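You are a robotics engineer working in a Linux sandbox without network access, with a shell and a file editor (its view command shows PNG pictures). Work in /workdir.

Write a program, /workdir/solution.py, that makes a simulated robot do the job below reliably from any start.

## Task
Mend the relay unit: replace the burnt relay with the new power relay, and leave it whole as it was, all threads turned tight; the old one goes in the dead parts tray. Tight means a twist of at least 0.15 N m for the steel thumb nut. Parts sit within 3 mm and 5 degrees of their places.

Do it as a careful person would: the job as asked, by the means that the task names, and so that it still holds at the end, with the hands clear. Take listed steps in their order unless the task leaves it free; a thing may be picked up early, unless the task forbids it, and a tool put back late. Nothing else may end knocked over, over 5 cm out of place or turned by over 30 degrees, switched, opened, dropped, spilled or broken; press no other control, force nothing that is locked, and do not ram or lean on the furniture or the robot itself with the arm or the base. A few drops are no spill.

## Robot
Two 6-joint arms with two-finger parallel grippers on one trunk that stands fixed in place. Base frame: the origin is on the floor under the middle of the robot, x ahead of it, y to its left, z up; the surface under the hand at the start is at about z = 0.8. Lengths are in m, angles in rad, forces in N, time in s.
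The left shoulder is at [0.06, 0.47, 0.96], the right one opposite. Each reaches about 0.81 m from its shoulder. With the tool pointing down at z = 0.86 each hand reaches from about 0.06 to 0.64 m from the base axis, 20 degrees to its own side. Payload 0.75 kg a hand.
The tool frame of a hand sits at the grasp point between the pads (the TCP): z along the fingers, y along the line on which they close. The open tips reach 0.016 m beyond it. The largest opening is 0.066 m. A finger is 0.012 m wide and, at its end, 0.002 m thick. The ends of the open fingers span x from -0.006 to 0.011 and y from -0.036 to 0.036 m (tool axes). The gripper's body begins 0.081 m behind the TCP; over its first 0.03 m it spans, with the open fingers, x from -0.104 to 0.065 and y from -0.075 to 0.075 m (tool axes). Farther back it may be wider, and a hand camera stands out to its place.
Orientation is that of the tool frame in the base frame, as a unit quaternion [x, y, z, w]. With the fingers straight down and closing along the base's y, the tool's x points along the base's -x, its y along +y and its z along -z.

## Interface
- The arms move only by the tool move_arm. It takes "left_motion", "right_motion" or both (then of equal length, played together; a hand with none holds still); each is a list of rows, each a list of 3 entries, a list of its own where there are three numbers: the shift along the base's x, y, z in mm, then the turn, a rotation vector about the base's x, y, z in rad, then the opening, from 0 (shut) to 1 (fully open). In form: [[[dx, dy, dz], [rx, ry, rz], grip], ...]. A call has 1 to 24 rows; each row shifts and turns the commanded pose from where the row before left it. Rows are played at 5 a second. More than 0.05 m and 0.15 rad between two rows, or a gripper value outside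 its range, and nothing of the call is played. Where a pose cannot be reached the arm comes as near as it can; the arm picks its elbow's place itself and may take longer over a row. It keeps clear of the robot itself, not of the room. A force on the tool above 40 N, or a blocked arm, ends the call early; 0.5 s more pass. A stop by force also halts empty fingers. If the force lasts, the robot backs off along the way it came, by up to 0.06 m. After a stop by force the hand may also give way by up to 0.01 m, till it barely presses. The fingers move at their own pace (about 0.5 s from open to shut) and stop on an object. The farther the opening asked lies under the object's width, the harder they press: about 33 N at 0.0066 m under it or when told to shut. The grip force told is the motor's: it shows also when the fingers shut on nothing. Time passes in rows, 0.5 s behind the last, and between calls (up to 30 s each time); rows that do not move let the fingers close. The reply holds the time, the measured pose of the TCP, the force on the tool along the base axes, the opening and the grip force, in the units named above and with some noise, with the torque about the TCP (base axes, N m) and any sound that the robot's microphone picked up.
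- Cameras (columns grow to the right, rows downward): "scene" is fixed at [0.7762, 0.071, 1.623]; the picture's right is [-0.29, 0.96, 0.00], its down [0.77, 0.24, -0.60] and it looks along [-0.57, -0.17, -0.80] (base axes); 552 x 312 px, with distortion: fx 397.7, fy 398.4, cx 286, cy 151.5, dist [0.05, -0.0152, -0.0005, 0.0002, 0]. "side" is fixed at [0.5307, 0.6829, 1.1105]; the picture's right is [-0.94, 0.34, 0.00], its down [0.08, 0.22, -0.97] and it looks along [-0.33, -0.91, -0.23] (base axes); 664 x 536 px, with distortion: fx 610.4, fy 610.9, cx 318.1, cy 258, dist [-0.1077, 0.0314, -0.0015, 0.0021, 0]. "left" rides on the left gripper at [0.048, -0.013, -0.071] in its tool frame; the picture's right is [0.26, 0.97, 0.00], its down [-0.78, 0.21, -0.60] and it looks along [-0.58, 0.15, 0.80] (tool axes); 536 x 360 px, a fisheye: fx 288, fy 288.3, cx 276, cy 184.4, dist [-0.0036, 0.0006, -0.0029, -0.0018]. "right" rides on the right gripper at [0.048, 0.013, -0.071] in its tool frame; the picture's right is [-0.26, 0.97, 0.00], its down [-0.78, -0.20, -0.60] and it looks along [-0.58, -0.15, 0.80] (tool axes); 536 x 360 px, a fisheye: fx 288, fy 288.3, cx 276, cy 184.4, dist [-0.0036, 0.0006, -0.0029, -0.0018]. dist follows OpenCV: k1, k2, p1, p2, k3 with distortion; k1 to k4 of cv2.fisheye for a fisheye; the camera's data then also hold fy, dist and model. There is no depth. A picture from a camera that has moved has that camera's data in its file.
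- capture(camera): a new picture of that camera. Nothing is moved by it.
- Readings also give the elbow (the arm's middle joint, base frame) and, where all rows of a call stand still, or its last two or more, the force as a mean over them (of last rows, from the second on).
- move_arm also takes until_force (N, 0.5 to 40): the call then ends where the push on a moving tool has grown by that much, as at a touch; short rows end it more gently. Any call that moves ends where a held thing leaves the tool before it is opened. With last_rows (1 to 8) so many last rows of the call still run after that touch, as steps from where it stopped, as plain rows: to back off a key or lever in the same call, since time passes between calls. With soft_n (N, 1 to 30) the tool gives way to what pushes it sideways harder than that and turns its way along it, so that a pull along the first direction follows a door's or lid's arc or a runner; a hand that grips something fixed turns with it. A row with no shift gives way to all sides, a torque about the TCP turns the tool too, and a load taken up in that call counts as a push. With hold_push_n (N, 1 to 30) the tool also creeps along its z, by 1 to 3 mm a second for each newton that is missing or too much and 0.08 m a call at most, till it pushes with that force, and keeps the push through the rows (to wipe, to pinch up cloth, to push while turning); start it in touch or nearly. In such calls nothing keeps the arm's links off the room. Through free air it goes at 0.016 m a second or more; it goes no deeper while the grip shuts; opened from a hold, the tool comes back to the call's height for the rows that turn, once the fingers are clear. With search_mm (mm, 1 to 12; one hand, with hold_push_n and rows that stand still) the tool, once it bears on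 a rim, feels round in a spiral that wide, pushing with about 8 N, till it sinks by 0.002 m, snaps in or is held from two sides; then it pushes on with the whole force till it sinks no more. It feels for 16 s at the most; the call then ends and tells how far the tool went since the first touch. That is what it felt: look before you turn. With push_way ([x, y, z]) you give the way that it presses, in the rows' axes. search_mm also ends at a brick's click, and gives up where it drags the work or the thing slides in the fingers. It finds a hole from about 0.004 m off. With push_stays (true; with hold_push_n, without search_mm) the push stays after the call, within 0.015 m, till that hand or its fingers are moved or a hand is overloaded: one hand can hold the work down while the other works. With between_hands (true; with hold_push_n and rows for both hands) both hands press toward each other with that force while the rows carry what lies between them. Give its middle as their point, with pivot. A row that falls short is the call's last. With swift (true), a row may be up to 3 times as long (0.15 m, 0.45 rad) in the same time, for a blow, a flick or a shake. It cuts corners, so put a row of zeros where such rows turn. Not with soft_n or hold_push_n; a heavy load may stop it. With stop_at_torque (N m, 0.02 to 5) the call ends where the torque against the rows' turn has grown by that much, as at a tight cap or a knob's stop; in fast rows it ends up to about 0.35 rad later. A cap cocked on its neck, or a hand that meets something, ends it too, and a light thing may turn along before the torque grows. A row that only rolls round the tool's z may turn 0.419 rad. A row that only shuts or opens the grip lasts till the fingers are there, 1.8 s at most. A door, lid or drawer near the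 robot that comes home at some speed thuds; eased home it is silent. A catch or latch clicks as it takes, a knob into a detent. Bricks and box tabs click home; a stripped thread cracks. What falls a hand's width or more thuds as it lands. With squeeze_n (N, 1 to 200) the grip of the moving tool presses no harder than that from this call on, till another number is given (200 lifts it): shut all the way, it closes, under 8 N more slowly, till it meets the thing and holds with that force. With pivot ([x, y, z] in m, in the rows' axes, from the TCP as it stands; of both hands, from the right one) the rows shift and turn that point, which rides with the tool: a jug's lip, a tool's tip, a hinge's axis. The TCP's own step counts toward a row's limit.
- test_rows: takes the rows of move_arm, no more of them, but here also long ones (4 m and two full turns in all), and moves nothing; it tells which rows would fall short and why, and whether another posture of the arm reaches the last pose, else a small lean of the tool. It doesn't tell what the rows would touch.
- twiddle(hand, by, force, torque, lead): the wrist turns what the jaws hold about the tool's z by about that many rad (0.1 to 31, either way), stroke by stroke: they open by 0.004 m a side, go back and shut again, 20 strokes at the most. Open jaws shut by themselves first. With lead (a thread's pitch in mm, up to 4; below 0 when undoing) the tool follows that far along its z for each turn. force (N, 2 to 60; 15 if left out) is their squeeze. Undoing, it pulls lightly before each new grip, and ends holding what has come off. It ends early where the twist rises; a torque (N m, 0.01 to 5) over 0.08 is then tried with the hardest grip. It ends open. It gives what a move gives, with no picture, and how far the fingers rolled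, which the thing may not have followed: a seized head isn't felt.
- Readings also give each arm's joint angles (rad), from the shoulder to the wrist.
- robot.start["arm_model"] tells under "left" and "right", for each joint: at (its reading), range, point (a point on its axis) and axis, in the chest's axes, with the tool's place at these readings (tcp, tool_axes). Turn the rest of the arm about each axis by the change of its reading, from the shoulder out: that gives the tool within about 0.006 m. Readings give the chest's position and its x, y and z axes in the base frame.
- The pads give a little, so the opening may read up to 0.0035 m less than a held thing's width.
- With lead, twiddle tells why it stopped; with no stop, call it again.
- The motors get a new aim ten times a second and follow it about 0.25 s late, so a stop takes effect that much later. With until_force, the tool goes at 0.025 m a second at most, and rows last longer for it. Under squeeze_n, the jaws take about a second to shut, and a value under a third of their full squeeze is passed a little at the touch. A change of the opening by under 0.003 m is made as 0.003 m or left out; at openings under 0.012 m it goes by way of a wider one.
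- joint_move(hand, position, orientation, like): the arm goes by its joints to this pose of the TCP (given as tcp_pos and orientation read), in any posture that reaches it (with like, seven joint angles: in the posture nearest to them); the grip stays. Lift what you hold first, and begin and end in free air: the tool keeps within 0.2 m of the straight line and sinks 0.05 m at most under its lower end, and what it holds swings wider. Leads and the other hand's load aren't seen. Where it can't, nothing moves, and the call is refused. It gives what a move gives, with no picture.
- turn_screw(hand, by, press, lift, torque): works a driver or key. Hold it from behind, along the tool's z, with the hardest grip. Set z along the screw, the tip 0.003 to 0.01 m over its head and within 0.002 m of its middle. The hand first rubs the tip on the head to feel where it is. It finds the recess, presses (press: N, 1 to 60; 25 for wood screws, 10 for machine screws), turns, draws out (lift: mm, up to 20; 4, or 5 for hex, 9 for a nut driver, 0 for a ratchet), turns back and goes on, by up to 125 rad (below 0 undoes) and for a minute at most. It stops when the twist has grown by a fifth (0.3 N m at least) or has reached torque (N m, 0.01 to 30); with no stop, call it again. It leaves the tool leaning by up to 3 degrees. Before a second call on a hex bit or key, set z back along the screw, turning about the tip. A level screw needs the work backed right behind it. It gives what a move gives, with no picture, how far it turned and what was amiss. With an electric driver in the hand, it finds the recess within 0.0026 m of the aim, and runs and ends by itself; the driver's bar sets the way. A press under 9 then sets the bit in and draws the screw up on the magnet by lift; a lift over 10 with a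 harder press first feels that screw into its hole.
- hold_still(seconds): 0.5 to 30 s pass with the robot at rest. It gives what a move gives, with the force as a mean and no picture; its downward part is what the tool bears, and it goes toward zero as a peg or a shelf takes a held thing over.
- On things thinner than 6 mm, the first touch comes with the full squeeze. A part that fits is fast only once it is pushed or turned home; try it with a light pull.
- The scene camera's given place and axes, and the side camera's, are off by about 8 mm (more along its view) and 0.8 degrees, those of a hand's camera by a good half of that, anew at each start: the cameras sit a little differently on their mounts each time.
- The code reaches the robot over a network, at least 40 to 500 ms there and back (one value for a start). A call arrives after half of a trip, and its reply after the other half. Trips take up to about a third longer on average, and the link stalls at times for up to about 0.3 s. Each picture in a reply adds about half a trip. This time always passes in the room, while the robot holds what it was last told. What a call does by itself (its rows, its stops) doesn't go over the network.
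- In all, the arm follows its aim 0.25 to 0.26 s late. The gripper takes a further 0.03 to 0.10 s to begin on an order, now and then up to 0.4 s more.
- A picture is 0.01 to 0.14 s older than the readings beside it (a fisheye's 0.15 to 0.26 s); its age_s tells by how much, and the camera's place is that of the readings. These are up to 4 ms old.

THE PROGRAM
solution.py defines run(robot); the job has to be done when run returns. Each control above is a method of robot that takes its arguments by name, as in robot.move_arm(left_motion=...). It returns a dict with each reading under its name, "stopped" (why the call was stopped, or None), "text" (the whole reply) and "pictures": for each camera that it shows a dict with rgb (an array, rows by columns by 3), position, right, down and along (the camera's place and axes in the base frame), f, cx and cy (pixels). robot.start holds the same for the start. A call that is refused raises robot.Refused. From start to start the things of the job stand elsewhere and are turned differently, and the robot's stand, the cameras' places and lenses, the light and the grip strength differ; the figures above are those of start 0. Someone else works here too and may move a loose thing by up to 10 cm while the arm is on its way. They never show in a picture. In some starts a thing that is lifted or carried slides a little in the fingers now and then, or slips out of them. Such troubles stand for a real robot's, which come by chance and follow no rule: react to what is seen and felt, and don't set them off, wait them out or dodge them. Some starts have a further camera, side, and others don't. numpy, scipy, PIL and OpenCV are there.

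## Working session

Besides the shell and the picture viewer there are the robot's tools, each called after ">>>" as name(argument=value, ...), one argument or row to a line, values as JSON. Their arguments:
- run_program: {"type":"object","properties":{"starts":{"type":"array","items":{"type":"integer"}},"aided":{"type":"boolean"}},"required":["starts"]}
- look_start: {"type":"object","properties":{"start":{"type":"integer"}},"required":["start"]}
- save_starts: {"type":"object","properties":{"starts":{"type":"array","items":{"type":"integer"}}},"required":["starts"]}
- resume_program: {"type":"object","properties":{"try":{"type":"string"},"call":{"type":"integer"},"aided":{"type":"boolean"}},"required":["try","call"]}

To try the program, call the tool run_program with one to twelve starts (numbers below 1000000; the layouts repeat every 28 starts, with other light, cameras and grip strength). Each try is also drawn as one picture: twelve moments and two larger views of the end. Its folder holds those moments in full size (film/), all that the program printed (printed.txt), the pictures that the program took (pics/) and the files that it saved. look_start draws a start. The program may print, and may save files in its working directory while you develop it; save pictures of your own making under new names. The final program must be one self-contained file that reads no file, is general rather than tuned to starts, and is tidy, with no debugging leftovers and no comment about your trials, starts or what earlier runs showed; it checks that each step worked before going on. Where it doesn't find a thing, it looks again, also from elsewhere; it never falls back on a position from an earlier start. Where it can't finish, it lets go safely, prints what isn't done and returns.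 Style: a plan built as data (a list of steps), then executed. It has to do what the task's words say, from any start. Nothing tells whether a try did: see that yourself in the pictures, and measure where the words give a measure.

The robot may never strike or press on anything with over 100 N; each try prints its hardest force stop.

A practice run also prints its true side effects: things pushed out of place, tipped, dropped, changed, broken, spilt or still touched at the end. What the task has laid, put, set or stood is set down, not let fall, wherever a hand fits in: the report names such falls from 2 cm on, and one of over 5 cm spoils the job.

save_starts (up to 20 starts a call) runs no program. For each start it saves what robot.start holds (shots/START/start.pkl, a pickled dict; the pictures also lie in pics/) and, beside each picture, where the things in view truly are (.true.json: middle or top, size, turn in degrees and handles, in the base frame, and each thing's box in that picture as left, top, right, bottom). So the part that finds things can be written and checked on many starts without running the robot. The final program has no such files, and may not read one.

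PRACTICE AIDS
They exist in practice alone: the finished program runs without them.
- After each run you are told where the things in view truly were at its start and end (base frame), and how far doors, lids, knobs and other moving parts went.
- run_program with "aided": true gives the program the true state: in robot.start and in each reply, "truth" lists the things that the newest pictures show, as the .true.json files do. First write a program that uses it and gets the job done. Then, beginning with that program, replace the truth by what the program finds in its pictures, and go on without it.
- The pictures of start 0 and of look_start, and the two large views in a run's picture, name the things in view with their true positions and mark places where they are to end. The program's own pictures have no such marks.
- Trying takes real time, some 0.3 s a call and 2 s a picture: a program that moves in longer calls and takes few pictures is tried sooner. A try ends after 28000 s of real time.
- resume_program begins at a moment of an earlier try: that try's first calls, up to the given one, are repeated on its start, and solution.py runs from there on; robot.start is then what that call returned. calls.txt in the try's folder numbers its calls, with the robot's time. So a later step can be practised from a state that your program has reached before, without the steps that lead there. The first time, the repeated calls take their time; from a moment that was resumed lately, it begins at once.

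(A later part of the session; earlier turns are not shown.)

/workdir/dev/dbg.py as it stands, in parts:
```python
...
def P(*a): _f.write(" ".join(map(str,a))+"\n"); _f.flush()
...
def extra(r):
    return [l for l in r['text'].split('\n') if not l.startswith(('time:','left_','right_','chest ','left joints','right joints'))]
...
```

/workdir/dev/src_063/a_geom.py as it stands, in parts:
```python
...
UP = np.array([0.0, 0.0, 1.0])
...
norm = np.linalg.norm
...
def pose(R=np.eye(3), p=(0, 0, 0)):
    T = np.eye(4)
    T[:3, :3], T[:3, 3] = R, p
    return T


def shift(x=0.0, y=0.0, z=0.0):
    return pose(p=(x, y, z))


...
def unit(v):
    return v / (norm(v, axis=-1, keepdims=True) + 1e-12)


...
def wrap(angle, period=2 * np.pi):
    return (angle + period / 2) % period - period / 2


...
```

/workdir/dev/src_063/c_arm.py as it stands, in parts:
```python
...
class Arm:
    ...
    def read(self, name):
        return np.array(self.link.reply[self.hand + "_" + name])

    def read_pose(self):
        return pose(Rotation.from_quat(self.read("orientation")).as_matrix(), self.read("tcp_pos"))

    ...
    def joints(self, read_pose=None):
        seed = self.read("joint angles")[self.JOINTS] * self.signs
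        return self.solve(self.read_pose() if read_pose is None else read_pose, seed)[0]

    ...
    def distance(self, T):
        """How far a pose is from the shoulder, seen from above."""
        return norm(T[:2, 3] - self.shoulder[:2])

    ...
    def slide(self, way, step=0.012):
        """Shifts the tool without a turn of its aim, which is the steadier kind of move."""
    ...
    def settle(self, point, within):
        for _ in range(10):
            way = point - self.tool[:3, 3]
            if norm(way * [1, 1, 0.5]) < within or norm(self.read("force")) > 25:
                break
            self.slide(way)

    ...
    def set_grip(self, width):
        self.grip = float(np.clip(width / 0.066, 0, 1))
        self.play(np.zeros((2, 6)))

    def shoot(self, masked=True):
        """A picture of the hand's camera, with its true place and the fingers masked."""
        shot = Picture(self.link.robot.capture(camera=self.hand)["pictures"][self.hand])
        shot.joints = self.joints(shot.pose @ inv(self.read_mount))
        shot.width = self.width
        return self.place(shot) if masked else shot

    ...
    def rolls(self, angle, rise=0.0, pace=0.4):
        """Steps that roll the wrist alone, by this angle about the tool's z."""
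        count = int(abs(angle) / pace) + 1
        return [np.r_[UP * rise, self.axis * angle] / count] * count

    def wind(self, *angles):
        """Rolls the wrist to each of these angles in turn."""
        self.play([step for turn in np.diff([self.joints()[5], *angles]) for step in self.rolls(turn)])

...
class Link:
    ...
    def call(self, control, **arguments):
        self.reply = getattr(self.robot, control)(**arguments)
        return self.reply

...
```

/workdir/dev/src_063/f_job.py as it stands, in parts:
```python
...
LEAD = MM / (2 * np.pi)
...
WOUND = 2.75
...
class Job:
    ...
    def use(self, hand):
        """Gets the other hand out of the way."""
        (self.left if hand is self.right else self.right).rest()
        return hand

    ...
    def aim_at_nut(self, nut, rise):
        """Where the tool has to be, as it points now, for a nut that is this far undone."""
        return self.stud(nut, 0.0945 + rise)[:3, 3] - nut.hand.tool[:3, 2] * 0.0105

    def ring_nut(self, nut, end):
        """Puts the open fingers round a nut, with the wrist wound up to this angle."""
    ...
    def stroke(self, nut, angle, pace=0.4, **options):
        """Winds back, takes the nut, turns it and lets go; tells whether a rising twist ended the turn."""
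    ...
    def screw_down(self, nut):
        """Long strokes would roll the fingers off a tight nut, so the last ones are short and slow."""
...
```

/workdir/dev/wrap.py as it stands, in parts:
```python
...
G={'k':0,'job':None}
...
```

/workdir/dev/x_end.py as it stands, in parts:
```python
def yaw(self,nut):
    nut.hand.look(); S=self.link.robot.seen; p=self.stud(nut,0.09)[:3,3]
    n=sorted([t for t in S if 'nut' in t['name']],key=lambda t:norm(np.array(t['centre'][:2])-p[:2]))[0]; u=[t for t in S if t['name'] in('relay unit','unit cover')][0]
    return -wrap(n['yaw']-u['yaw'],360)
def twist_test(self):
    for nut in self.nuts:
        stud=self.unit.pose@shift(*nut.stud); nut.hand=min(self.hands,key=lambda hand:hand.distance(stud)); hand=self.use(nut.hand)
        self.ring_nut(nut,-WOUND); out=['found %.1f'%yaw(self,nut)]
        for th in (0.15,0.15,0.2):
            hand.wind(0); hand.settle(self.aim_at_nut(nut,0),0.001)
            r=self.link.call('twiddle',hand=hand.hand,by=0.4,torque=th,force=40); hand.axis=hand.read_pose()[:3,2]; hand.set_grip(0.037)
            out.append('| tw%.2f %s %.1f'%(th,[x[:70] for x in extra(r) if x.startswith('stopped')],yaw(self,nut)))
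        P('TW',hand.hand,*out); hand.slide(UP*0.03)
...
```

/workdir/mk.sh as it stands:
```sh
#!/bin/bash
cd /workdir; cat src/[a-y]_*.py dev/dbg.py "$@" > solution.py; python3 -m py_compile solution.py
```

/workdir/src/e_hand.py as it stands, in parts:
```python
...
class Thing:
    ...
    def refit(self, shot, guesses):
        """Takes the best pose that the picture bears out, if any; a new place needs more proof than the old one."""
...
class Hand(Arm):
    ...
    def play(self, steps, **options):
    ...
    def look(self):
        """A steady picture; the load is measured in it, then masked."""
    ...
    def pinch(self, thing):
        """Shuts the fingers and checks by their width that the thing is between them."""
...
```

```bash
cd /workdir && grep -n "def rolls" -A14 solution.py && grep -n "def pinch" -A22 solution.py && grep -n "def wind" -A22 solution.py && grep -n "def play" -A32 solution.py && grep -n "def set_grip" -A16 solution.py && grep -n "^TIGHT\|^WOUND\|^LEAD\|^THREAD" solution.py; for d in runs/052* runs/054*; do grep -h "^TW" $d/log.txt | sed "s/stopped: the twist at the wrist rose to the torque asked for/S/g" | cut -c1-260; done; ls runs/064_start246; grep -n "grip_force" runs/066_start246/log.txt | head -2
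```

```text
1001:    def rolls(self, angle, rise=0.0, pace=0.4):
1002-        """Steps that roll the wrist alone, by this angle about the tool's z."""
1003-        count = int(abs(angle) / pace) + 1
1004-        return [np.r_[UP * rise, self.axis * angle] / count] * count
1005-
1006-    def wind(self, *angles):
1007-        """Rolls the wrist to each of these angles in turn."""
1008-        self.play([step for turn in np.diff([self.joints()[5], *angles]) for step in self.rolls(turn)])
1009-
1010-    def find_axis(self, end):
1011-        """Rolls half a turn, up to this wrist angle, to learn the axis of the commanded pose."""
1012-        self.wind(end - np.sign(end) * np.pi)
1013-        before = self.read_pose()[:3, 2]
1014-        self.play(self.rolls(np.sign(end) * np.pi))
1015-        self.axis = unit(self.axis + (self.read_pose()[:3, 2] - before) / 2)
1248:    def pinch(self, thing):
1249-        """Shuts the fingers and checks by their width that the thing is between them."""
1250-        opening = self.width
1251-        self.set_grip(0)
1252-        if not -0.003 < self.width - thing.width < thing.wider:
1253-            self.set_grip(opening)
1254-            self.slide(-0.03 * self.tool[:3, 2])
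1255-            raise Trouble(f"the {self.hand} fingers missed the {thing.name}")
1256-
1257-    def grasp(self, thing):
1258-        self.pinch(thing)
1259-        self.load, self.hold, thing.lost = thing, inv(self.tool) @ thing.pose, False
1260-
1261-    def lift(self, height):
1262-        """Lifts the load just taken; one that sticks is set back and let go."""
1263-        start, part = self.tool[2, 3], self.load
1264-        if not self.creep(UP * height, 0.008, 14):
1265-            self.creep(UP * (start - self.tool[2, 3]), 0.005, 5)
1266-            self.release()
1267-            part.lost = True
1268-            raise Trouble(f"the {part.name} sticks")
1269-
1270-    def close_in(self, grip, run=0.025, short=0.003):
1006:    def wind(self, *angles):
1007-        """Rolls the wrist to each of these angles in turn."""
1008-        self.play([step for turn in np.diff([self.joints()[5], *angles]) for step in self.rolls(turn)])
1009-
1010-    def find_axis(self, end):
1011-        """Rolls half a turn, up to this wrist angle, to learn the axis of the commanded pose."""
1012-        self.wind(end - np.sign(end) * np.pi)
1013-        before = self.read_pose()[:3, 2]
1014-        self.play(self.rolls(np.sign(end) * np.pi))
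1015-        self.axis = unit(self.axis + (self.read_pose()[:3, 2] - before) / 2)
1016-
1017-    def play(self, steps, **options):
1018-        rows = []
1019-        for step in steps:
1020-            turn = 0.41 if norm(np.cross(step[3:], self.axis)) < 1e-6 else 0.145
1021-            parts = int(max(norm(step[:3]) / 0.048, norm(step[3:]) / turn)) + 1
1022-            rows += [[(step[:3] / parts / MM).tolist(), (step[3:] / parts).tolist(), self.grip]] * parts
1023-            self.axis = rot(step[3:]) @ self.axis
1024-        for first in range(0, len(rows), 24):
1025-            motion = {self.hand + "_motion": rows[first:first + 24]}
1026-            reply = self.link.call("move_arm", **motion, **options)
1027-            if reply["stopped"]:
1028-                self.axis = self.read_pose()[:3, 2]
1017:    def play(self, steps, **options):
1018-        rows = []
1019-        for step in steps:
1020-            turn = 0.41 if norm(np.cross(step[3:], self.axis)) < 1e-6 else 0.145
1021-            parts = int(max(norm(step[:3]) / 0.048, norm(step[3:]) / turn)) + 1
1022-            rows += [[(step[:3] / parts / MM).tolist(), (step[3:] / parts).tolist(), self.grip]] * parts
1023-            self.axis = rot(step[3:]) @ self.axis
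1024-        for first in range(0, len(rows), 24):
1025-            motion = {self.hand + "_motion": rows[first:first + 24]}
1026-            reply = self.link.call("move_arm", **motion, **options)
1027-            if reply["stopped"]:
1028-                self.axis = self.read_pose()[:3, 2]
1029-                break
1030-        return reply
1031-
1032-
1033-class Link:
1034-    """The line to the robot; it keeps the newest readings."""
1035-
1036-    def __init__(self, robot):
1037-        self.robot, self.reply = robot, robot.start
1038-
1039-    def call(self, control, **arguments):
1040-        self.reply = getattr(self.robot, control)(**arguments)
1041-        return self.reply
1042-
1043-    def overview(self, camera):
1044-        """A picture of a fixed camera, balanced on the robot's grey plinth."""
1045-        picture = Picture(self.robot.capture(camera=camera)["pictures"][camera])
1046-        plinth = picture.pixels(np.mgrid[0.02:0.18:9j, -0.35:0.35:30j, 0.83:0.83:1j].reshape(3, -1).T)
1047-        picture.balance(picture.colours(plinth[picture.inside(plinth)]))
1048-        return picture
1049-
--
1188:    def play(self, steps, **options):
1189-        reply = super().play(steps, **options)
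1190-        surprise = reply["stopped"] and not options
1191-        if surprise:
1192-            self.link.call("hold_still", seconds=1.0)
1193-        if self.load and self.width < 0.6 * self.load.width:
1194-            thing, self.load = self.load, None
1195-            thing.pose, thing.lost = self.carried, True
1196-            self.set_grip(thing.width + 0.014)
1197-            self.slide(UP * 0.03)
1198-            raise Trouble(f"the {thing.name} slipped out of the {self.hand} hand")
1199-        if surprise:
1200-            raise Trouble(f"the {self.hand} arm was stopped: {reply['stopped']}")
1201-        return reply
1202-
1203-    @property
1204-    def carried(self):
1205-        return self.tool @ self.hold
1206-
1207-    def look(self):
1208-        """A steady picture; the load is measured in it, then masked."""
1209-        self.link.call("hold_still", seconds=0.5)
1210-        shot = self.shoot()
1211-        if self.load and self.load.slop:
1212-            guesses = [shift(*self.tool[2, :3] * -sunk * MM) @ self.hold for sunk in (0, 2.5, 5, 7.5, 10, 12.5)]
1213-            fit = best_fit(self.load.shape, [(shot, self.mount)], guesses, self.load.slop)
1214-            if fit.score > 0.7:
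1215-                self.hold = fit.pose
1216-        if self.load:
1217-            shot.hide(apply(self.carried, self.load.shape.points), 5)
1218-        return shot
1219-
1220-    def view(self, point, back, height, roll=0.0, aside=0.0):
984:    def set_grip(self, width):
985-        self.grip = float(np.clip(width / 0.066, 0, 1))
986-        self.play(np.zeros((2, 6)))
987-
988-    def shoot(self, masked=True):
989-        """A picture of the hand's camera, with its true place and the fingers masked."""
990-        shot = Picture(self.link.robot.capture(camera=self.hand)["pictures"][self.hand])
991-        shot.joints = self.joints(shot.pose @ inv(self.read_mount))
992-        shot.width = self.width
993-        return self.place(shot) if masked else shot
994-
995-    def place(self, shot):
996-        shot.pose = self.tool_at(shot.joints) @ self.mount
997-        shot.hidden = finger_mask(shot, self.mount, shot.width, 3)
998-        shot.balance(shot.smooth[~grown(~shot.hidden, 12)])
999-        return shot
1000-
1310:LEAD = MM / (2 * np.pi)
1311:THREAD = 0.006
1312:WOUND = 2.75
1313:TIGHT = 0.165
TW right found -0 undone -51 -23 5 *0.080:9 *0.120:13 *0.150:15 *0.165:17 f21 f21 f22 tw0.15 ['stopped: the force on the tool changed by as much as was asked; the co'] 22 tw0.20 [] 21
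TW right found -0 undone -52 -23 5 *0.080:19 *0.120:19 *0.150:20 *0.165:20 f27 f27 f28 tw0.15 ['S'] 28 tw0.20 ['stopped: the grip shut on nothing'] 29
TW left found -0 undone -51 -22 6 *0.080:10 17 *0.120:21 *0.150:22 *0.165:22 f24 f26 f27 tw0.15 [] 27 tw0.20 [] 28
TW right found -0 undone -51 -23 6 *0.080:20 *0.120:21 *0.150:22 *0.165:24 f28 f28 f29 tw0.15 ['S'] 30 tw0.20 ['S'] 30
TW left found -0 undone -51 -23 4 *0.080:18 *0.120:16 *0.150:17 *0.165:19 f24 f25 f26 tw0.15 ['S'] 26 tw0.20 ['S'] 26
TW right found -0 undone -51 -22 6 *0.080:11 *0.120:21 *0.150:24 *0.165:25 f26 f27 f27 tw0.15 ['S'] 28 tw0.20 [] 28
TW left found -0 undone -51 -23 6 *0.080:10 *0.120:13 *0.150:15 *0.165:20 f26 f27 f28 tw0.15 ['S'] 27 tw0.20 ['S'] 28
TW right found -0 undone -51 -23 6 *0.080:10 *0.120:16 26 *0.150:26 27 *0.165:28 f28 f29 f30 tw0.15 ['S'] 30 tw0.20 ['S'] 31
calls.txt
film
film.png
pics
printed.txt
solution.py
```

```bash
cd /workdir && python3 - <<'EOF'
s=open('dev/x_end.py').read()
a=s.index('def twist_test'); b=s.index('PLAN=')
s=s[:a]+'''def tz(hand): return float(hand.read('wrist_torque')@hand.read_pose()[:3,2])
def twist_test(self):
    for nut in self.nuts:
        stud=self.unit.pose@shift(*nut.stud); nut.hand=min(self.hands,key=lambda hand:hand.distance(stud)); hand=self.use(nut.hand)
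        self.ring_nut(nut,-WOUND); P('TW',hand.hand,'found %.1f'%yaw(self,nut))
        hand.wind(-0.4,-0.3); out=[]
        for _ in range(8):
            hand.play(hand.rolls(0.03)+[np.zeros(6)]*4); out.append('%.3f/%.3f'%(hand.joints()[5],tz(hand)))
        P('TW free',*out)
        hand.wind(-0.4,-0.3); self.unit.refit(hand.look(),[self.unit.pose]); hand.settle(self.aim_at_nut(nut,0),0.001)
        hand.play([np.zeros(6)]*4); P('TW before pinch %.3f/%.3f'%(hand.joints()[5],tz(hand)))
        hand.pinch(nut); P('TW pinched w',hand.width,'grip',hand.read('grip_force'),'%.3f/%.3f'%(hand.joints()[5],tz(hand)),yaw(self,nut))
        for i in range(20):
            r=hand.play(hand.rolls(0.03)+[np.zeros(6)]*4); t=tz(hand); q=hand.joints()[5]
            P('TW  cmd %.0f roll %.1f torque %.3f yaw %.0f'%(np.degrees(0.03*(i+1)),np.degrees(q),t,yaw(self,nut)),[x[:70] for x in extra(r) if not x.startswith(('truth','stops so'))])
        hand.set_grip(0.037); P('TW open %.3f'%tz(hand),yaw(self,nut)); hand.slide(UP*0.03)
'''+s[b:]
open('dev/x_end2.py','w').write(s)
EOF
./mk.sh dev/wrap.py dev/x_end2.py
```

```text
(no output)
```

>>> resume_program(
  try="064_start246",
  call=1325,
  aided=true,
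)

```text
start 246: the program ran to its end; ended at 2147 s after 248 calls; force stops 0; side effects: none; picture: runs/067_start246/film.png
truly, at the start (base frame, m): relay unit middle [0.447, -0.069, 0.849], turned -76.0 degrees; unit cover middle [0.447, -0.069, 0.864], turned -76.0 degrees; power relay middle [0.485, -0.31, 0.822], turned 98.0 degrees; steel thumb nut middle [0.442, 0.002, 0.892], turned -76.0 degrees; steel thumb nut middle [0.475, -0.134, 0.892], turned -76.0 degrees; dead parts tray top [0.46, 0.137, 0.804], turned -79.0 degrees; dead parts tray middle [0.46, 0.137, 0.812], turned -79.0 degrees; relay holder middle [0.504, -0.344, 0.814], turned -123.0 degrees; tin signal modulator middle [0.678, -0.193, 0.813], turned -98.0 degrees; 20-pin memory chip marked 006 middle [0.654, -0.1, 0.805], turned -102.0 degrees; red wire middle [0.681, -0.217, 0.803]; 20-pin memory chip marked 005 middle [0.664, -0.101, 0.805], turned -112.0 degrees; orange wire middle [0.689, -0.216, 0.805]; blue wire middle [0.69, -0.231, 0.804]; edge connector adapter middle [0.65, -0.049, 0.804], turned -95.0 degrees; 16-pin memory chip middle [0.678, -0.104, 0.805], turned -98.0 degrees
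truly, at the end (base frame, m): relay unit middle [0.438, -0.077, 0.849], turned -80.0 degrees; unit cover middle [0.437, -0.077, 0.864], turned -80.0 degrees; steel thumb nut middle [0.437, -0.006, 0.892], turned 148.0 degrees; steel thumb nut middle [0.461, -0.144, 0.892], turned -66.0 degrees; burnt relay middle [0.459, 0.139, 0.816], turned -130.0 degrees; dead parts tray top [0.46, 0.137, 0.804], turned -79.0 degrees; relay holder middle [0.504, -0.344, 0.814], turned -123.0 degrees; cell contact slider middle [0.65, -0.459, 0.839], slid to 0.0 (shut 0.0, open 0.007); cell tester load key middle [0.668, -0.509, 0.828], slid to -0.0 (shut 0.0, open 0.002); aa battery middle [0.66, -0.577, 0.807], turned 0.0 degrees; aa battery middle [0.66, -0.605, 0.807], turned 0.0 degrees; aa battery middle [0.66, -0.633, 0.807], turned 0.0 degrees; cell tester middle [0.68, -0.485, 0.821], turned -90.0 degrees
truly, parts that move: cell contact slider slides from 0 (shut) to 7 (open) mm: 0 at the start, 0 to 0 on the way, 0 at the end; cell tester load key slides from 0 (shut) to 2 (open) mm: -0 at the start, -0 to -0 on the way, -0 at the end
Done #248 t2146
```

```bash
cd /workdir && cp dev/final_063.py solution.py && d=$(ls -d runs/067*) && grep -E "^TW|PRINT|Trace|Error" $d/log.txt | cut -c1-250
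```

```text
TW right found 127.0
TW free -0.253/-0.070 -0.221/-0.076 -0.194/-0.070 -0.160/-0.067 -0.137/-0.078 -0.104/-0.098 -0.068/-0.071 -0.045/-0.059
TW before pinch -0.298/-0.079
TW pinched w 0.0226 grip 33.6 -0.298/-0.131 127.0
TW  cmd 2 roll -15.6 torque -0.270 yaw 128 []
TW  cmd 3 roll -13.8 torque -0.238 yaw 128 []
TW  cmd 5 roll -12.4 torque -0.256 yaw 129 []
TW  cmd 7 roll -10.7 torque -0.164 yaw 129 []
TW  cmd 9 roll -8.8 torque -0.177 yaw 129 []
TW  cmd 10 roll -6.7 torque -0.025 yaw 129 []
TW  cmd 12 roll -5.1 torque -0.126 yaw 129 []
TW  cmd 14 roll -3.1 torque 0.027 yaw 129 []
TW  cmd 15 roll -1.6 torque -0.100 yaw 129 []
TW  cmd 17 roll 0.1 torque -0.158 yaw 129 []
TW  cmd 19 roll 1.7 torque -0.163 yaw 129 []
TW  cmd 21 roll 3.8 torque -0.164 yaw 129 []
TW  cmd 22 roll 5.1 torque -0.184 yaw 129 []
TW  cmd 24 roll 7.1 torque -0.163 yaw 130 []
TW  cmd 26 roll 8.7 torque -0.164 yaw 130 []
TW  cmd 28 roll 10.5 torque -0.220 yaw 130 []
TW  cmd 29 roll 12.1 torque -0.242 yaw 131 []
TW  cmd 31 roll 13.9 torque -0.218 yaw 131 []
TW  cmd 33 roll 15.5 torque -0.238 yaw 131 []
TW  cmd 34 roll 17.1 torque -0.289 yaw 132 []
TW open -0.064 132.0
TW right found -20.0
TW free -0.274/-0.100 -0.248/-0.101 -0.221/-0.101 -0.186/-0.121 -0.155/-0.100 -0.128/-0.112 -0.095/-0.028 -0.067/-0.051
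TW before pinch -0.291/0.079
TW pinched w 0.0224 grip 33.5 -0.290/0.057 -20.0
TW  cmd 2 roll -15.4 torque -0.180 yaw -20 []
TW  cmd 3 roll -13.8 torque -0.140 yaw -20 []
TW  cmd 5 roll -11.5 torque -0.107 yaw -20 []
TW  cmd 7 roll -9.9 torque -0.117 yaw -20 []
TW  cmd 9 roll -8.1 torque -0.127 yaw -20 []
TW  cmd 10 roll -6.7 torque -0.166 yaw -20 []
TW  cmd 12 roll -5.1 torque -0.188 yaw -20 []
TW  cmd 14 roll -3.9 torque -0.233 yaw -19 []
TW  cmd 15 roll -1.7 torque -0.248 yaw -19 []
TW  cmd 17 roll -0.2 torque -0.240 yaw -18 []
TW  cmd 19 roll 1.7 torque -0.308 yaw -18 []
TW  cmd 21 roll 3.6 torque -0.268 yaw -17 []
TW  cmd 22 roll 4.7 torque -0.275 yaw -17 []
TW  cmd 24 roll 6.9 torque -0.265 yaw -16 []
TW  cmd 26 roll 8.3 torque -0.304 yaw -16 []
TW  cmd 28 roll 10.3 torque -0.251 yaw -15 []
TW  cmd 29 roll 11.8 torque -0.224 yaw -15 []
TW  cmd 31 roll 13.9 torque -0.166 yaw -15 []
TW  cmd 33 roll 15.3 torque -0.241 yaw -15 []
TW  cmd 34 roll 17.2 torque -0.242 yaw -14 []
TW open -0.069 -14.0
PRINT #248 t2146 Done #248 t2146 w 0.0224
```

```bash
cd /workdir && cat > dev/x_curve.py <<'EOF'
def yaw(self,nut,look=True):
    if look: nut.hand.shoot(masked=False)
    S=self.link.robot.seen; p=self.stud(nut,0.09)[:3,3]
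    n=sorted([t for t in S if 'nut' in t['name']],key=lambda t:norm(np.array(t['centre'][:2])-p[:2]))[0]; u=[t for t in S if t['name'] in('relay unit','unit cover')][0]
    G['uy']=u['yaw']
    return -wrap(n['yaw']-u['yaw'],360)
def tz(hand): return float(hand.read('wrist_torque')@hand.read_pose()[:3,2])
def stroke2(self,nut,start,angle,pace):
    hand=nut.hand
    hand.wind(start-0.1,start)
    self.unit.refit(hand.look(),[self.unit.pose]); hand.settle(self.aim_at_nut(nut,nut.rise),0.001)
    hand.pinch(nut); hand.play(hand.rolls(angle,0,pace)); hand.set_grip(0.037)
def twist_test(self):
    for nut in self.nuts:
        stud=self.unit.pose@shift(*nut.stud); nut.hand=min(self.hands,key=lambda hand:hand.distance(stud)); hand=self.use(nut.hand)
        self.ring_nut(nut,WOUND); rec=dict(hand=hand.hand,found=yaw(self,nut))
        self.stroke(nut,-0.35); rec['undone']=yaw(self,nut)
        hand.wind(-0.6,-0.5); rec['free']=[]
        for _ in range(4):
            hand.play(hand.rolls(0.06)+[np.zeros(6)]*2); rec['free'].append(round(tz(hand),3))
        hand.wind(-0.6,-0.5); self.unit.refit(hand.look(),[self.unit.pose]); hand.settle(self.aim_at_nut(nut,0),0.001)
        hand.pinch(nut); rec['grip']=float(hand.read('grip_force')); rec['curve']=[]
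        for i in range(14):
            hand.play(hand.rolls(0.06)+[np.zeros(6)]*2); rec['curve'].append((round(np.degrees(hand.joints()[5]),1),round(tz(hand),3),yaw(self,nut)))
        hand.set_grip(0.037); nut.rise=0.0
        self.stroke(nut,-1.5); rec['undone2']=yaw(self,nut); nut.rise=-np.radians(rec['undone2'])*LEAD*0.9
        self.screw_down(nut); rec['routine']=yaw(self,nut); rec['uy']=[G['uy']]; rec['extra']=[]
        for start,angle,pace in ((0.1,0.45,0.05),(-0.55,0.45,0.05),(-0.35,0.45,0.02),(-0.1,0.45,0.02)):
            stroke2(self,nut,start,angle,pace); rec['extra'].append(yaw(self,nut))
        rec['uy'].append(G['uy']); rec['tw']=[]
        for th in (0.25,0.35):
            hand.wind(0); hand.settle(self.aim_at_nut(nut,0),0.001)
            r=self.link.call('twiddle',hand=hand.hand,by=0.5,torque=th,force=60); hand.axis=hand.read_pose()[:3,2]; hand.set_grip(0.037)
            rec['tw'].append((yaw(self,nut),[x[:50] for x in extra(r) if not x.startswith(('truth','stops so','strokes'))]))
        rec['uy'].append(G['uy'])
        P('TW',repr(rec)); hand.slide(UP*0.03)
PLAN=[PLAN[0],('twist',twist_test)]
TRIES=2
EOF
./mk.sh dev/wrap.py dev/x_curve.py
```

```text
(no output)
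```

>>> run_program(
  starts=[1,3,19,21,22,27,123,133],
  aided=true,
)

```text
start 1: the program ran to its end; ended at 632 s after 495 calls; force stops 0; side effects: none; picture: runs/068_start1/film.png
truly, at the start (base frame, m): relay unit middle [0.416, -0.08, 0.849], turned -72.0 degrees; unit cover middle [0.416, -0.08, 0.864], turned -72.0 degrees; power relay middle [0.477, -0.278, 0.822], turned 36.0 degrees; steel thumb nut middle [0.405, -0.01, 0.892], turned -72.0 degrees; steel thumb nut middle [0.449, -0.143, 0.892], turned -72.0 degrees; dead parts tray top [0.474, 0.116, 0.804], turned -84.0 degrees; dead parts tray middle [0.474, 0.116, 0.812], turned -84.0 degrees; relay holder middle [0.528, -0.267, 0.814], turned -118.0 degrees; jumper board middle [0.667, 0.017, 0.811], turned -73.0 degrees; edge connector adapter middle [0.65, -0.048, 0.804], turned -95.0 degrees; 20-pin memory chip marked 006 middle [0.654, -0.099, 0.805], turned -102.0 degrees; 20-pin memory chip marked 005 middle [0.664, -0.1, 0.805], turned -112.0 degrees; clear relay middle [0.698, -0.058, 0.812], turned -83.0 degrees; tin signal modulator middle [0.678, -0.193, 0.813], turned -98.0 degrees; 16-pin memory chip middle [0.678, -0.104, 0.805], turned -98.0 degrees; red wire middle [0.681, -0.217, 0.803]
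truly, at the end (base frame, m): relay unit middle [0.416, -0.08, 0.849], turned -72.0 degrees; unit cover middle [0.416, -0.08, 0.864], turned -72.0 degrees; power relay middle [0.477, -0.278, 0.822], turned 36.0 degrees; steel thumb nut middle [0.406, -0.01, 0.892], turned -101.0 degrees; steel thumb nut middle [0.449, -0.143, 0.892], turned -105.0 degrees; dead parts tray top [0.474, 0.116, 0.804], turned -84.0 degrees; relay holder middle [0.528, -0.267, 0.814], turned -118.0 degrees; 20-pin memory chip marked 006 middle [0.654, -0.099, 0.805], turned -102.0 degrees; 20-pin memory chip marked 005 middle [0.664, -0.1, 0.805], turned -112.0 degrees; edge connector adapter middle [0.65, -0.048, 0.804], turned -95.0 degrees; 16-pin memory chip middle [0.678, -0.104, 0.805], turned -98.0 degrees; tin signal modulator middle [0.678, -0.193, 0.813], turned -98.0 degrees; red wire middle [0.681, -0.217, 0.803]; orange wire middle [0.689, -0.216, 0.805]; slot cover middle [0.697, -0.128, 0.805], turned -59.0 degrees; dead parts tray middle [0.474, 0.116, 0.812], turned -84.0 degrees
truly, parts that move: cell contact slider slides from 0 (shut) to 7 (open) mm: 0 at the start, 0 to 0 on the way, 0 at the end
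Done #495 t632

start 3: the program ran to its end; ended at 556 s after 444 calls; force stops 0; side effects: none; picture: runs/068_start3/film.png
truly, at the start (base frame, m): relay unit middle [0.342, -0.055, 0.849], turned -109.0 degrees; unit cover middle [0.342, -0.055, 0.864], turned -109.0 degrees; power relay middle [0.433, -0.269, 0.833], turned -98.0 degrees; steel thumb nut middle [0.376, 0.007, 0.892], turned -109.0 degrees; steel thumb nut middle [0.33, -0.125, 0.892], turned -109.0 degrees; dead parts tray top [0.408, 0.168, 0.804], turned -118.0 degrees; dead parts tray middle [0.408, 0.168, 0.812], turned -118.0 degrees; relay holder middle [0.431, -0.269, 0.814], turned -98.0 degrees; jumper board middle [0.567, 0.067, 0.811], turned -73.0 degrees; edge connector adapter middle [0.55, 0.002, 0.804], turned -95.0 degrees; tin signal modulator middle [0.578, -0.143, 0.813], turned -98.0 degrees; 20-pin memory chip marked 006 middle [0.554, -0.049, 0.805], turned -102.0 degrees; red wire middle [0.581, -0.167, 0.803]; 20-pin memory chip marked 005 middle [0.564, -0.05, 0.805], turned -112.0 degrees; orange wire middle [0.589, -0.166, 0.805]; blue wire middle [0.59, -0.181, 0.804]
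truly, at the end (base frame, m): relay unit middle [0.34, -0.055, 0.849], turned -110.0 degrees; unit cover middle [0.34, -0.055, 0.864], turned -110.0 degrees; power relay middle [0.433, -0.269, 0.833], turned -98.0 degrees; steel thumb nut middle [0.376, 0.006, 0.892], turned -140.0 degrees; steel thumb nut middle [0.327, -0.125, 0.892], turned -143.0 degrees; dead parts tray top [0.408, 0.168, 0.804], turned -118.0 degrees; relay holder middle [0.431, -0.269, 0.814], turned -98.0 degrees; 20-pin memory chip marked 006 middle [0.554, -0.049, 0.805], turned -102.0 degrees; 20-pin memory chip marked 005 middle [0.564, -0.05, 0.805], turned -112.0 degrees; tin signal modulator middle [0.578, -0.143, 0.813], turned -98.0 degrees; red wire middle [0.581, -0.167, 0.803]; edge connector adapter middle [0.55, 0.002, 0.804], turned -95.0 degrees; 16-pin memory chip middle [0.578, -0.054, 0.805], turned -98.0 degrees; orange wire middle [0.589, -0.166, 0.805]; blue wire middle [0.59, -0.181, 0.804]; black wire middle [0.601, -0.172, 0.807]
truly, parts that move: cell contact slider slides from 0 (shut) to 7 (open) mm: 0 at the start, 0 to 0 on the way, 0 at the end; chip tester test key slides from 0 (shut) to 2 (open) mm: -0 at the start, -0 to -0 on the way, -0 at the end; chip tester power switch slides from 0 (shut) to 12 (open) mm: 0 at the start, 0 to 0 on the way, 0 at the end; test socket lid turns from 0 (shut) to 105 (open) degrees: -0 at the start, -0 to -0 on the way, -0 at the end; cell tester load key slides from 0 (shut) to 2 (open) mm: -0 at the start, -0 to -0 on the way, -0 at the end
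Done #444 t556

start 19: the program ran to its end; ended at 757 s after 516 calls; force stops 0; side effects: none; picture: runs/068_start19/film.png
truly, at the start (base frame, m): relay unit middle [0.456, -0.109, 0.849], turned -123.0 degrees; unit cover middle [0.456, -0.109, 0.864], turned -123.0 degrees; power relay middle [0.478, -0.334, 0.82], turned -108.0 degrees; steel thumb nut middle [0.504, -0.057, 0.892], turned -123.0 degrees; steel thumb nut middle [0.427, -0.174, 0.892], turned -123.0 degrees; dead parts tray top [0.499, 0.154, 0.804], turned -96.0 degrees; dead parts tray middle [0.499, 0.154, 0.812], turned -96.0 degrees; relay holder middle [0.53, -0.337, 0.814], turned -115.0 degrees; tin signal modulator middle [0.678, -0.193, 0.813], turned -98.0 degrees; 20-pin memory chip marked 006 middle [0.654, -0.1, 0.805], turned -102.0 degrees; red wire middle [0.681, -0.217, 0.803]; 20-pin memory chip marked 005 middle [0.664, -0.101, 0.805], turned -112.0 degrees; jumper board middle [0.667, 0.017, 0.811], turned -73.0 degrees; orange wire middle [0.689, -0.216, 0.805]; blue wire middle [0.69, -0.231, 0.804]; edge connector adapter middle [0.65, -0.049, 0.804], turned -95.0 degrees
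truly, at the end (base frame, m): relay unit middle [0.455, -0.108, 0.849], turned -124.0 degrees; unit cover middle [0.455, -0.108, 0.864], turned -124.0 degrees; power relay middle [0.478, -0.334, 0.82], turned -108.0 degrees; steel thumb nut middle [0.504, -0.057, 0.892], turned -168.0 degrees; steel thumb nut middle [0.426, -0.173, 0.892], turned -155.0 degrees; dead parts tray top [0.499, 0.154, 0.804], turned -96.0 degrees; relay holder middle [0.53, -0.337, 0.814], turned -115.0 degrees; 20-pin memory chip marked 006 middle [0.654, -0.1, 0.805], turned -102.0 degrees; 20-pin memory chip marked 005 middle [0.664, -0.101, 0.805], turned -112.0 degrees; tin signal modulator middle [0.678, -0.193, 0.813], turned -98.0 degrees; edge connector adapter middle [0.65, -0.049, 0.804], turned -95.0 degrees; red wire middle [0.681, -0.217, 0.803]; 16-pin memory chip middle [0.678, -0.104, 0.805], turned -98.0 degrees; orange wire middle [0.689, -0.216, 0.805]; blue wire middle [0.69, -0.231, 0.804]; black wire middle [0.7, -0.222, 0.807]
truly, parts that move: cell contact slider slides from 0 (shut) to 7 (open) mm: 0 at the start, 0 to 0 on the way, 0 at the end; cell tester load key slides from 0 (shut) to 2 (open) mm: -0 at the start, -0 to -0 on the way, -0 at the end; chip tester test key slides from 0 (shut) to 2 (open) mm: -0 at the start, -0 to -0 on the way, -0 at the end
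Done #516 t756

start 21: the program ran to its end; ended at 631 s after 489 calls; force stops 0; side effects: none; picture: runs/068_start21/film.png
truly, at the start (base frame, m): relay unit middle [0.438, -0.073, 0.849], turned -102.0 degrees; unit cover middle [0.438, -0.073, 0.864], turned -102.0 degrees; power relay middle [0.46, -0.309, 0.815], turned 18.0 degrees; steel thumb nut middle [0.464, -0.007, 0.892], turned -102.0 degrees; steel thumb nut middle [0.435, -0.144, 0.892], turned -102.0 degrees; dead parts tray top [0.45, 0.164, 0.804], turned -69.0 degrees; relay holder middle [0.408, -0.26, 0.814], turned -75.0 degrees; dead parts tray middle [0.45, 0.164, 0.812], turned -69.0 degrees; jumper board middle [0.617, 0.067, 0.811], turned -73.0 degrees; edge connector adapter middle [0.6, 0.002, 0.804], turned -95.0 degrees; tin signal modulator middle [0.628, -0.143, 0.813], turned -98.0 degrees; red wire middle [0.631, -0.167, 0.803]; cell contact slider middle [0.6, -0.409, 0.839], slid to 0.0 (shut 0.0, open 0.007); blue wire middle [0.64, -0.181, 0.804]; orange wire middle [0.639, -0.166, 0.805]; 20-pin memory chip marked 006 middle [0.604, -0.049, 0.805], turned -102.0 degrees
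truly, at the end (base frame, m): relay unit middle [0.438, -0.072, 0.849], turned -102.0 degrees; unit cover middle [0.438, -0.072, 0.864], turned -102.0 degrees; power relay middle [0.46, -0.309, 0.815], turned 18.0 degrees; steel thumb nut middle [0.464, -0.006, 0.892], turned -134.0 degrees; steel thumb nut middle [0.435, -0.143, 0.892], turned -131.0 degrees; dead parts tray top [0.45, 0.164, 0.804], turned -69.0 degrees; relay holder middle [0.408, -0.26, 0.814], turned -75.0 degrees; tin signal modulator middle [0.628, -0.143, 0.813], turned -98.0 degrees; 20-pin memory chip marked 006 middle [0.604, -0.049, 0.805], turned -102.0 degrees; red wire middle [0.631, -0.167, 0.803]; 20-pin memory chip marked 005 middle [0.614, -0.05, 0.805], turned -112.0 degrees; orange wire middle [0.639, -0.166, 0.805]; blue wire middle [0.64, -0.181, 0.804]; 16-pin memory chip middle [0.628, -0.054, 0.805], turned -98.0 degrees; black wire middle [0.651, -0.172, 0.807]; black wire middle [0.652, -0.184, 0.808]
truly, parts that move: cell contact slider slides from 0 (shut) to 7 (open) mm: 0 at the start, 0 to 0 on the way, 0 at the end; chip tester test key slides from 0 (shut) to 2 (open) mm: -0 at the start, -0 to -0 on the way, -0 at the end; cell tester load key slides from 0 (shut) to 2 (open) mm: -0 at the start, -0 to -0 on the way, -0 at the end; chip tester power switch slides from 0 (shut) to 12 (open) mm: 0 at the start, 0 to 0 on the way, 0 at the end
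Done #489 t631

start 22: the program ran to its end; ended at 641 s after 450 calls; force stops 0; side effects: none; picture: runs/068_start22/film.png
truly, at the start (base frame, m): relay unit middle [0.447, -0.069, 0.849], turned -76.0 degrees; unit cover middle [0.447, -0.069, 0.864], turned -76.0 degrees; power relay middle [0.485, -0.31, 0.822], turned 98.0 degrees; steel thumb nut middle [0.442, 0.002, 0.892], turned -76.0 degrees; steel thumb nut middle [0.475, -0.134, 0.892], turned -76.0 degrees; dead parts tray top [0.46, 0.137, 0.804], turned -79.0 degrees; dead parts tray middle [0.46, 0.137, 0.812], turned -79.0 degrees; relay holder middle [0.504, -0.344, 0.814], turned -123.0 degrees; 20-pin memory chip marked 006 middle [0.654, -0.1, 0.805], turned -102.0 degrees; tin signal modulator middle [0.678, -0.193, 0.813], turned -98.0 degrees; 20-pin memory chip marked 005 middle [0.664, -0.101, 0.805], turned -112.0 degrees; red wire middle [0.681, -0.217, 0.803]; edge connector adapter middle [0.65, -0.049, 0.804], turned -95.0 degrees; orange wire middle [0.689, -0.216, 0.805]; 16-pin memory chip middle [0.678, -0.104, 0.805], turned -98.0 degrees; blue wire middle [0.69, -0.231, 0.804]
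truly, at the end (base frame, m): relay unit middle [0.446, -0.068, 0.849], turned -76.0 degrees; unit cover middle [0.446, -0.068, 0.864], turned -76.0 degrees; power relay middle [0.485, -0.31, 0.822], turned 98.0 degrees; steel thumb nut middle [0.441, 0.002, 0.892], turned -121.0 degrees; steel thumb nut middle [0.475, -0.133, 0.892], turned -107.0 degrees; dead parts tray top [0.46, 0.137, 0.804], turned -79.0 degrees; 20-pin memory chip marked 006 middle [0.654, -0.1, 0.805], turned -102.0 degrees; 20-pin memory chip marked 005 middle [0.664, -0.101, 0.805], turned -112.0 degrees; edge connector adapter middle [0.65, -0.049, 0.804], turned -95.0 degrees; 16-pin memory chip middle [0.678, -0.104, 0.805], turned -98.0 degrees; tin signal modulator middle [0.678, -0.193, 0.813], turned -98.0 degrees; relay holder middle [0.504, -0.344, 0.814], turned -123.0 degrees; red wire middle [0.681, -0.217, 0.803]; slot cover middle [0.697, -0.128, 0.805], turned -59.0 degrees; clear relay middle [0.698, -0.058, 0.812], turned -83.0 degrees; orange wire middle [0.689, -0.216, 0.805]
truly, parts that move: chip tester power switch slides from 0 (shut) to 12 (open) mm: 0 at the start, 0 to 0 on the way, 0 at the end; chip tester test key slides from 0 (shut) to 2 (open) mm: -0 at the start, -0 to -0 on the way, -0 at the end; cell contact slider slides from 0 (shut) to 7 (open) mm: 0 at the start, 0 to 0 on the way, 0 at the end
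Done #450 t641

start 27: the program ran to its end; ended at 664 s after 505 calls; force stops 0; side effects: none; picture: runs/068_start27/film.png
truly, at the start (base frame, m): relay unit middle [0.405, 0.0, 0.849], turned -108.0 degrees; unit cover middle [0.405, 0.0, 0.864], turned -108.0 degrees; power relay middle [0.38, -0.169, 0.814], turned -89.0 degrees; steel thumb nut middle [0.439, 0.063, 0.892], turned -108.0 degrees; steel thumb nut middle [0.394, -0.07, 0.892], turned -108.0 degrees; dead parts tray top [0.406, 0.22, 0.804], turned -117.0 degrees; relay holder middle [0.398, -0.235, 0.814], turned -95.0 degrees; dead parts tray middle [0.406, 0.22, 0.812], turned -117.0 degrees; tin signal modulator middle [0.578, -0.093, 0.813], turned -98.0 degrees; red wire middle [0.581, -0.117, 0.803]; 20-pin memory chip marked 006 middle [0.554, 0.001, 0.805], turned -102.0 degrees; orange wire middle [0.589, -0.116, 0.805]; blue wire middle [0.59, -0.131, 0.804]; jumper board middle [0.567, 0.117, 0.811], turned -73.0 degrees; 20-pin memory chip marked 005 middle [0.564, 0.0, 0.805], turned -112.0 degrees; black wire middle [0.601, -0.122, 0.807]
truly, at the end (base frame, m): relay unit middle [0.405, 0.001, 0.849], turned -108.0 degrees; unit cover middle [0.405, 0.001, 0.864], turned -108.0 degrees; power relay middle [0.38, -0.169, 0.814], turned -89.0 degrees; steel thumb nut middle [0.439, 0.063, 0.892], turned -143.0 degrees; steel thumb nut middle [0.394, -0.07, 0.892], turned -141.0 degrees; dead parts tray top [0.406, 0.22, 0.804], turned -117.0 degrees; relay holder middle [0.398, -0.235, 0.814], turned -95.0 degrees; 20-pin memory chip marked 006 middle [0.554, 0.001, 0.805], turned -102.0 degrees; tin signal modulator middle [0.578, -0.093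, 0.813], turned -98.0 degrees; 20-pin memory chip marked 005 middle [0.564, 0.0, 0.805], turned -112.0 degrees; red wire middle [0.581, -0.117, 0.803]; 16-pin memory chip middle [0.578, -0.004, 0.805], turned -98.0 degrees; orange wire middle [0.589, -0.116, 0.805]; edge connector adapter middle [0.55, 0.052, 0.804], turned -95.0 degrees; blue wire middle [0.59, -0.131, 0.804]; black wire middle [0.601, -0.122, 0.807]
truly, parts that move: cell tester load key slides from 0 (shut) to 2 (open) mm: -0 at the start, -0 to -0 on the way, -0 at the end; cell contact slider slides from 0 (shut) to 7 (open) mm: 0 at the start, 0 to 0 on the way, 0 at the end; chip tester test key slides from 0 (shut) to 2 (open) mm: -0 at the start, -0 to -0 on the way, -0 at the end; chip tester power switch slides from 0 (shut) to 12 (open) mm: 0 at the start, 0 to 0 on the way, 0 at the end; test socket lid turns from 0 (shut) to 105 (open) degrees: -0 at the start, -0 to -0 on the way, -0 at the end
Done #505 t664

start 123: the program ran to its end; ended at 594 s after 489 calls; force stops 0; side effects: none; picture: runs/068_start123/film.png
truly, at the start (base frame, m): relay unit middle [0.395, -0.003, 0.849], turned -89.0 degrees; unit cover middle [0.395, -0.003, 0.864], turned -89.0 degrees; power relay middle [0.459, -0.193, 0.819], turned 75.0 degrees; steel thumb nut middle [0.405, 0.068, 0.892], turned -89.0 degrees; steel thumb nut middle [0.408, -0.072, 0.892], turned -89.0 degrees; dead parts tray top [0.428, 0.239, 0.804], turned 39.0 degrees; dead parts tray middle [0.428, 0.239, 0.812], turned 39.0 degrees; relay holder middle [0.508, -0.156, 0.814], turned -90.0 degrees; edge connector adapter middle [0.6, 0.102, 0.804], turned -95.0 degrees; jumper board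 middle [0.617, 0.167, 0.811], turned -73.0 degrees; cell contact slider middle [0.6, -0.309, 0.839], slid to 0.0 (shut 0.0, open 0.007); 20-pin memory chip marked 006 middle [0.604, 0.051, 0.805], turned -102.0 degrees; tin signal modulator middle [0.628, -0.043, 0.813], turned -98.0 degrees; red wire middle [0.631, -0.067, 0.803]; 20-pin memory chip marked 005 middle [0.614, 0.05, 0.805], turned -112.0 degrees; blue wire middle [0.64, -0.081, 0.804]
truly, at the end (base frame, m): relay unit middle [0.395, -0.003, 0.849], turned -89.0 degrees; unit cover middle [0.395, -0.003, 0.864], turned -89.0 degrees; power relay middle [0.459, -0.193, 0.819], turned 75.0 degrees; steel thumb nut middle [0.406, 0.067, 0.892], turned -120.0 degrees; steel thumb nut middle [0.408, -0.073, 0.892], turned -121.0 degrees; dead parts tray top [0.428, 0.239, 0.804], turned 39.0 degrees; relay holder middle [0.508, -0.156, 0.814], turned -90.0 degrees; tin signal modulator middle [0.628, -0.043, 0.813], turned -98.0 degrees; red wire middle [0.631, -0.067, 0.803]; 20-pin memory chip marked 006 middle [0.604, 0.051, 0.805], turned -102.0 degrees; orange wire middle [0.639, -0.066, 0.805]; blue wire middle [0.64, -0.081, 0.804]; 20-pin memory chip marked 005 middle [0.614, 0.05, 0.805], turned -112.0 degrees; black wire middle [0.651, -0.072, 0.807]; black wire middle [0.652, -0.084, 0.808]; 16-pin memory chip middle [0.628, 0.046, 0.805], turned -98.0 degrees
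truly, parts that move: cell contact slider slides from 0 (shut) to 7 (open) mm: 0 at the start, 0 to 0 on the way, 0 at the end; chip tester test key slides from 0 (shut) to 2 (open) mm: -0 at the start, -0 to -0 on the way, -0 at the end; chip tester power switch slides from 0 (shut) to 12 (open) mm: 0 at the start, 0 to 0 on the way, 0 at the end; test socket lid turns from 0 (shut) to 105 (open) degrees: -0 at the start, -0 to -0 on the way, -0 at the end; cell tester load key slides from 0 (shut) to 2 (open) mm: -0 at the start, -0 to -0 on the way, -0 at the end
Done #489 t594

start 133: the program ran to its end; ended at 659 s after 514 calls; force stops 0; side effects: none; picture: runs/068_start133/film.png
truly, at the start (base frame, m): relay unit middle [0.438, -0.073, 0.849], turned -102.0 degrees; unit cover middle [0.438, -0.073, 0.864], turned -102.0 degrees; power relay middle [0.46, -0.309, 0.815], turned 18.0 degrees; steel thumb nut middle [0.464, -0.007, 0.892], turned -102.0 degrees; steel thumb nut middle [0.435, -0.144, 0.892], turned -102.0 degrees; dead parts tray top [0.45, 0.164, 0.804], turned -69.0 degrees; relay holder middle [0.408, -0.26, 0.814], turned -75.0 degrees; dead parts tray middle [0.45, 0.164, 0.812], turned -69.0 degrees; cell contact slider middle [0.6, -0.409, 0.839], slid to 0.0 (shut 0.0, open 0.007); tin signal modulator middle [0.628, -0.143, 0.813], turned -98.0 degrees; red wire middle [0.631, -0.167, 0.803]; blue wire middle [0.64, -0.181, 0.804]; orange wire middle [0.639, -0.166, 0.805]; black wire middle [0.652, -0.184, 0.808]; black wire middle [0.651, -0.172, 0.807]; 20-pin memory chip marked 006 middle [0.604, -0.049, 0.805], turned -102.0 degrees
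truly, at the end (base frame, m): relay unit middle [0.439, -0.073, 0.849], turned -102.0 degrees; unit cover middle [0.439, -0.073, 0.864], turned -102.0 degrees; power relay middle [0.46, -0.309, 0.815], turned 18.0 degrees; steel thumb nut middle [0.465, -0.007, 0.892], turned 178.0 degrees; steel thumb nut middle [0.435, -0.144, 0.892], turned -134.0 degrees; dead parts tray top [0.45, 0.164, 0.804], turned -69.0 degrees; relay holder middle [0.408, -0.26, 0.814], turned -75.0 degrees; tin signal modulator middle [0.628, -0.143, 0.813], turned -98.0 degrees; 20-pin memory chip marked 006 middle [0.604, -0.049, 0.805], turned -102.0 degrees; red wire middle [0.631, -0.167, 0.803]; 20-pin memory chip marked 005 middle [0.614, -0.05, 0.805], turned -112.0 degrees; orange wire middle [0.639, -0.166, 0.805]; blue wire middle [0.64, -0.181, 0.804]; 16-pin memory chip middle [0.628, -0.054, 0.805], turned -98.0 degrees; black wire middle [0.651, -0.172, 0.807]; black wire middle [0.652, -0.184, 0.808]
truly, parts that move: cell contact slider slides from 0 (shut) to 7 (open) mm: 0 at the start, 0 to 0 on the way, 0 at the end; cell tester load key slides from 0 (shut) to 2 (open) mm: -0 at the start, -0 to -0 on the way, -0 at the end; chip tester test key slides from 0 (shut) to 2 (open) mm: -0 at the start, -0 to -0 on the way, -0 at the end; sprung cell contact slides from 0 (shut) to 4 (open) mm: -0 at the start, -0 to -0 on the way, -0 at the end
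Done #514 t658
```

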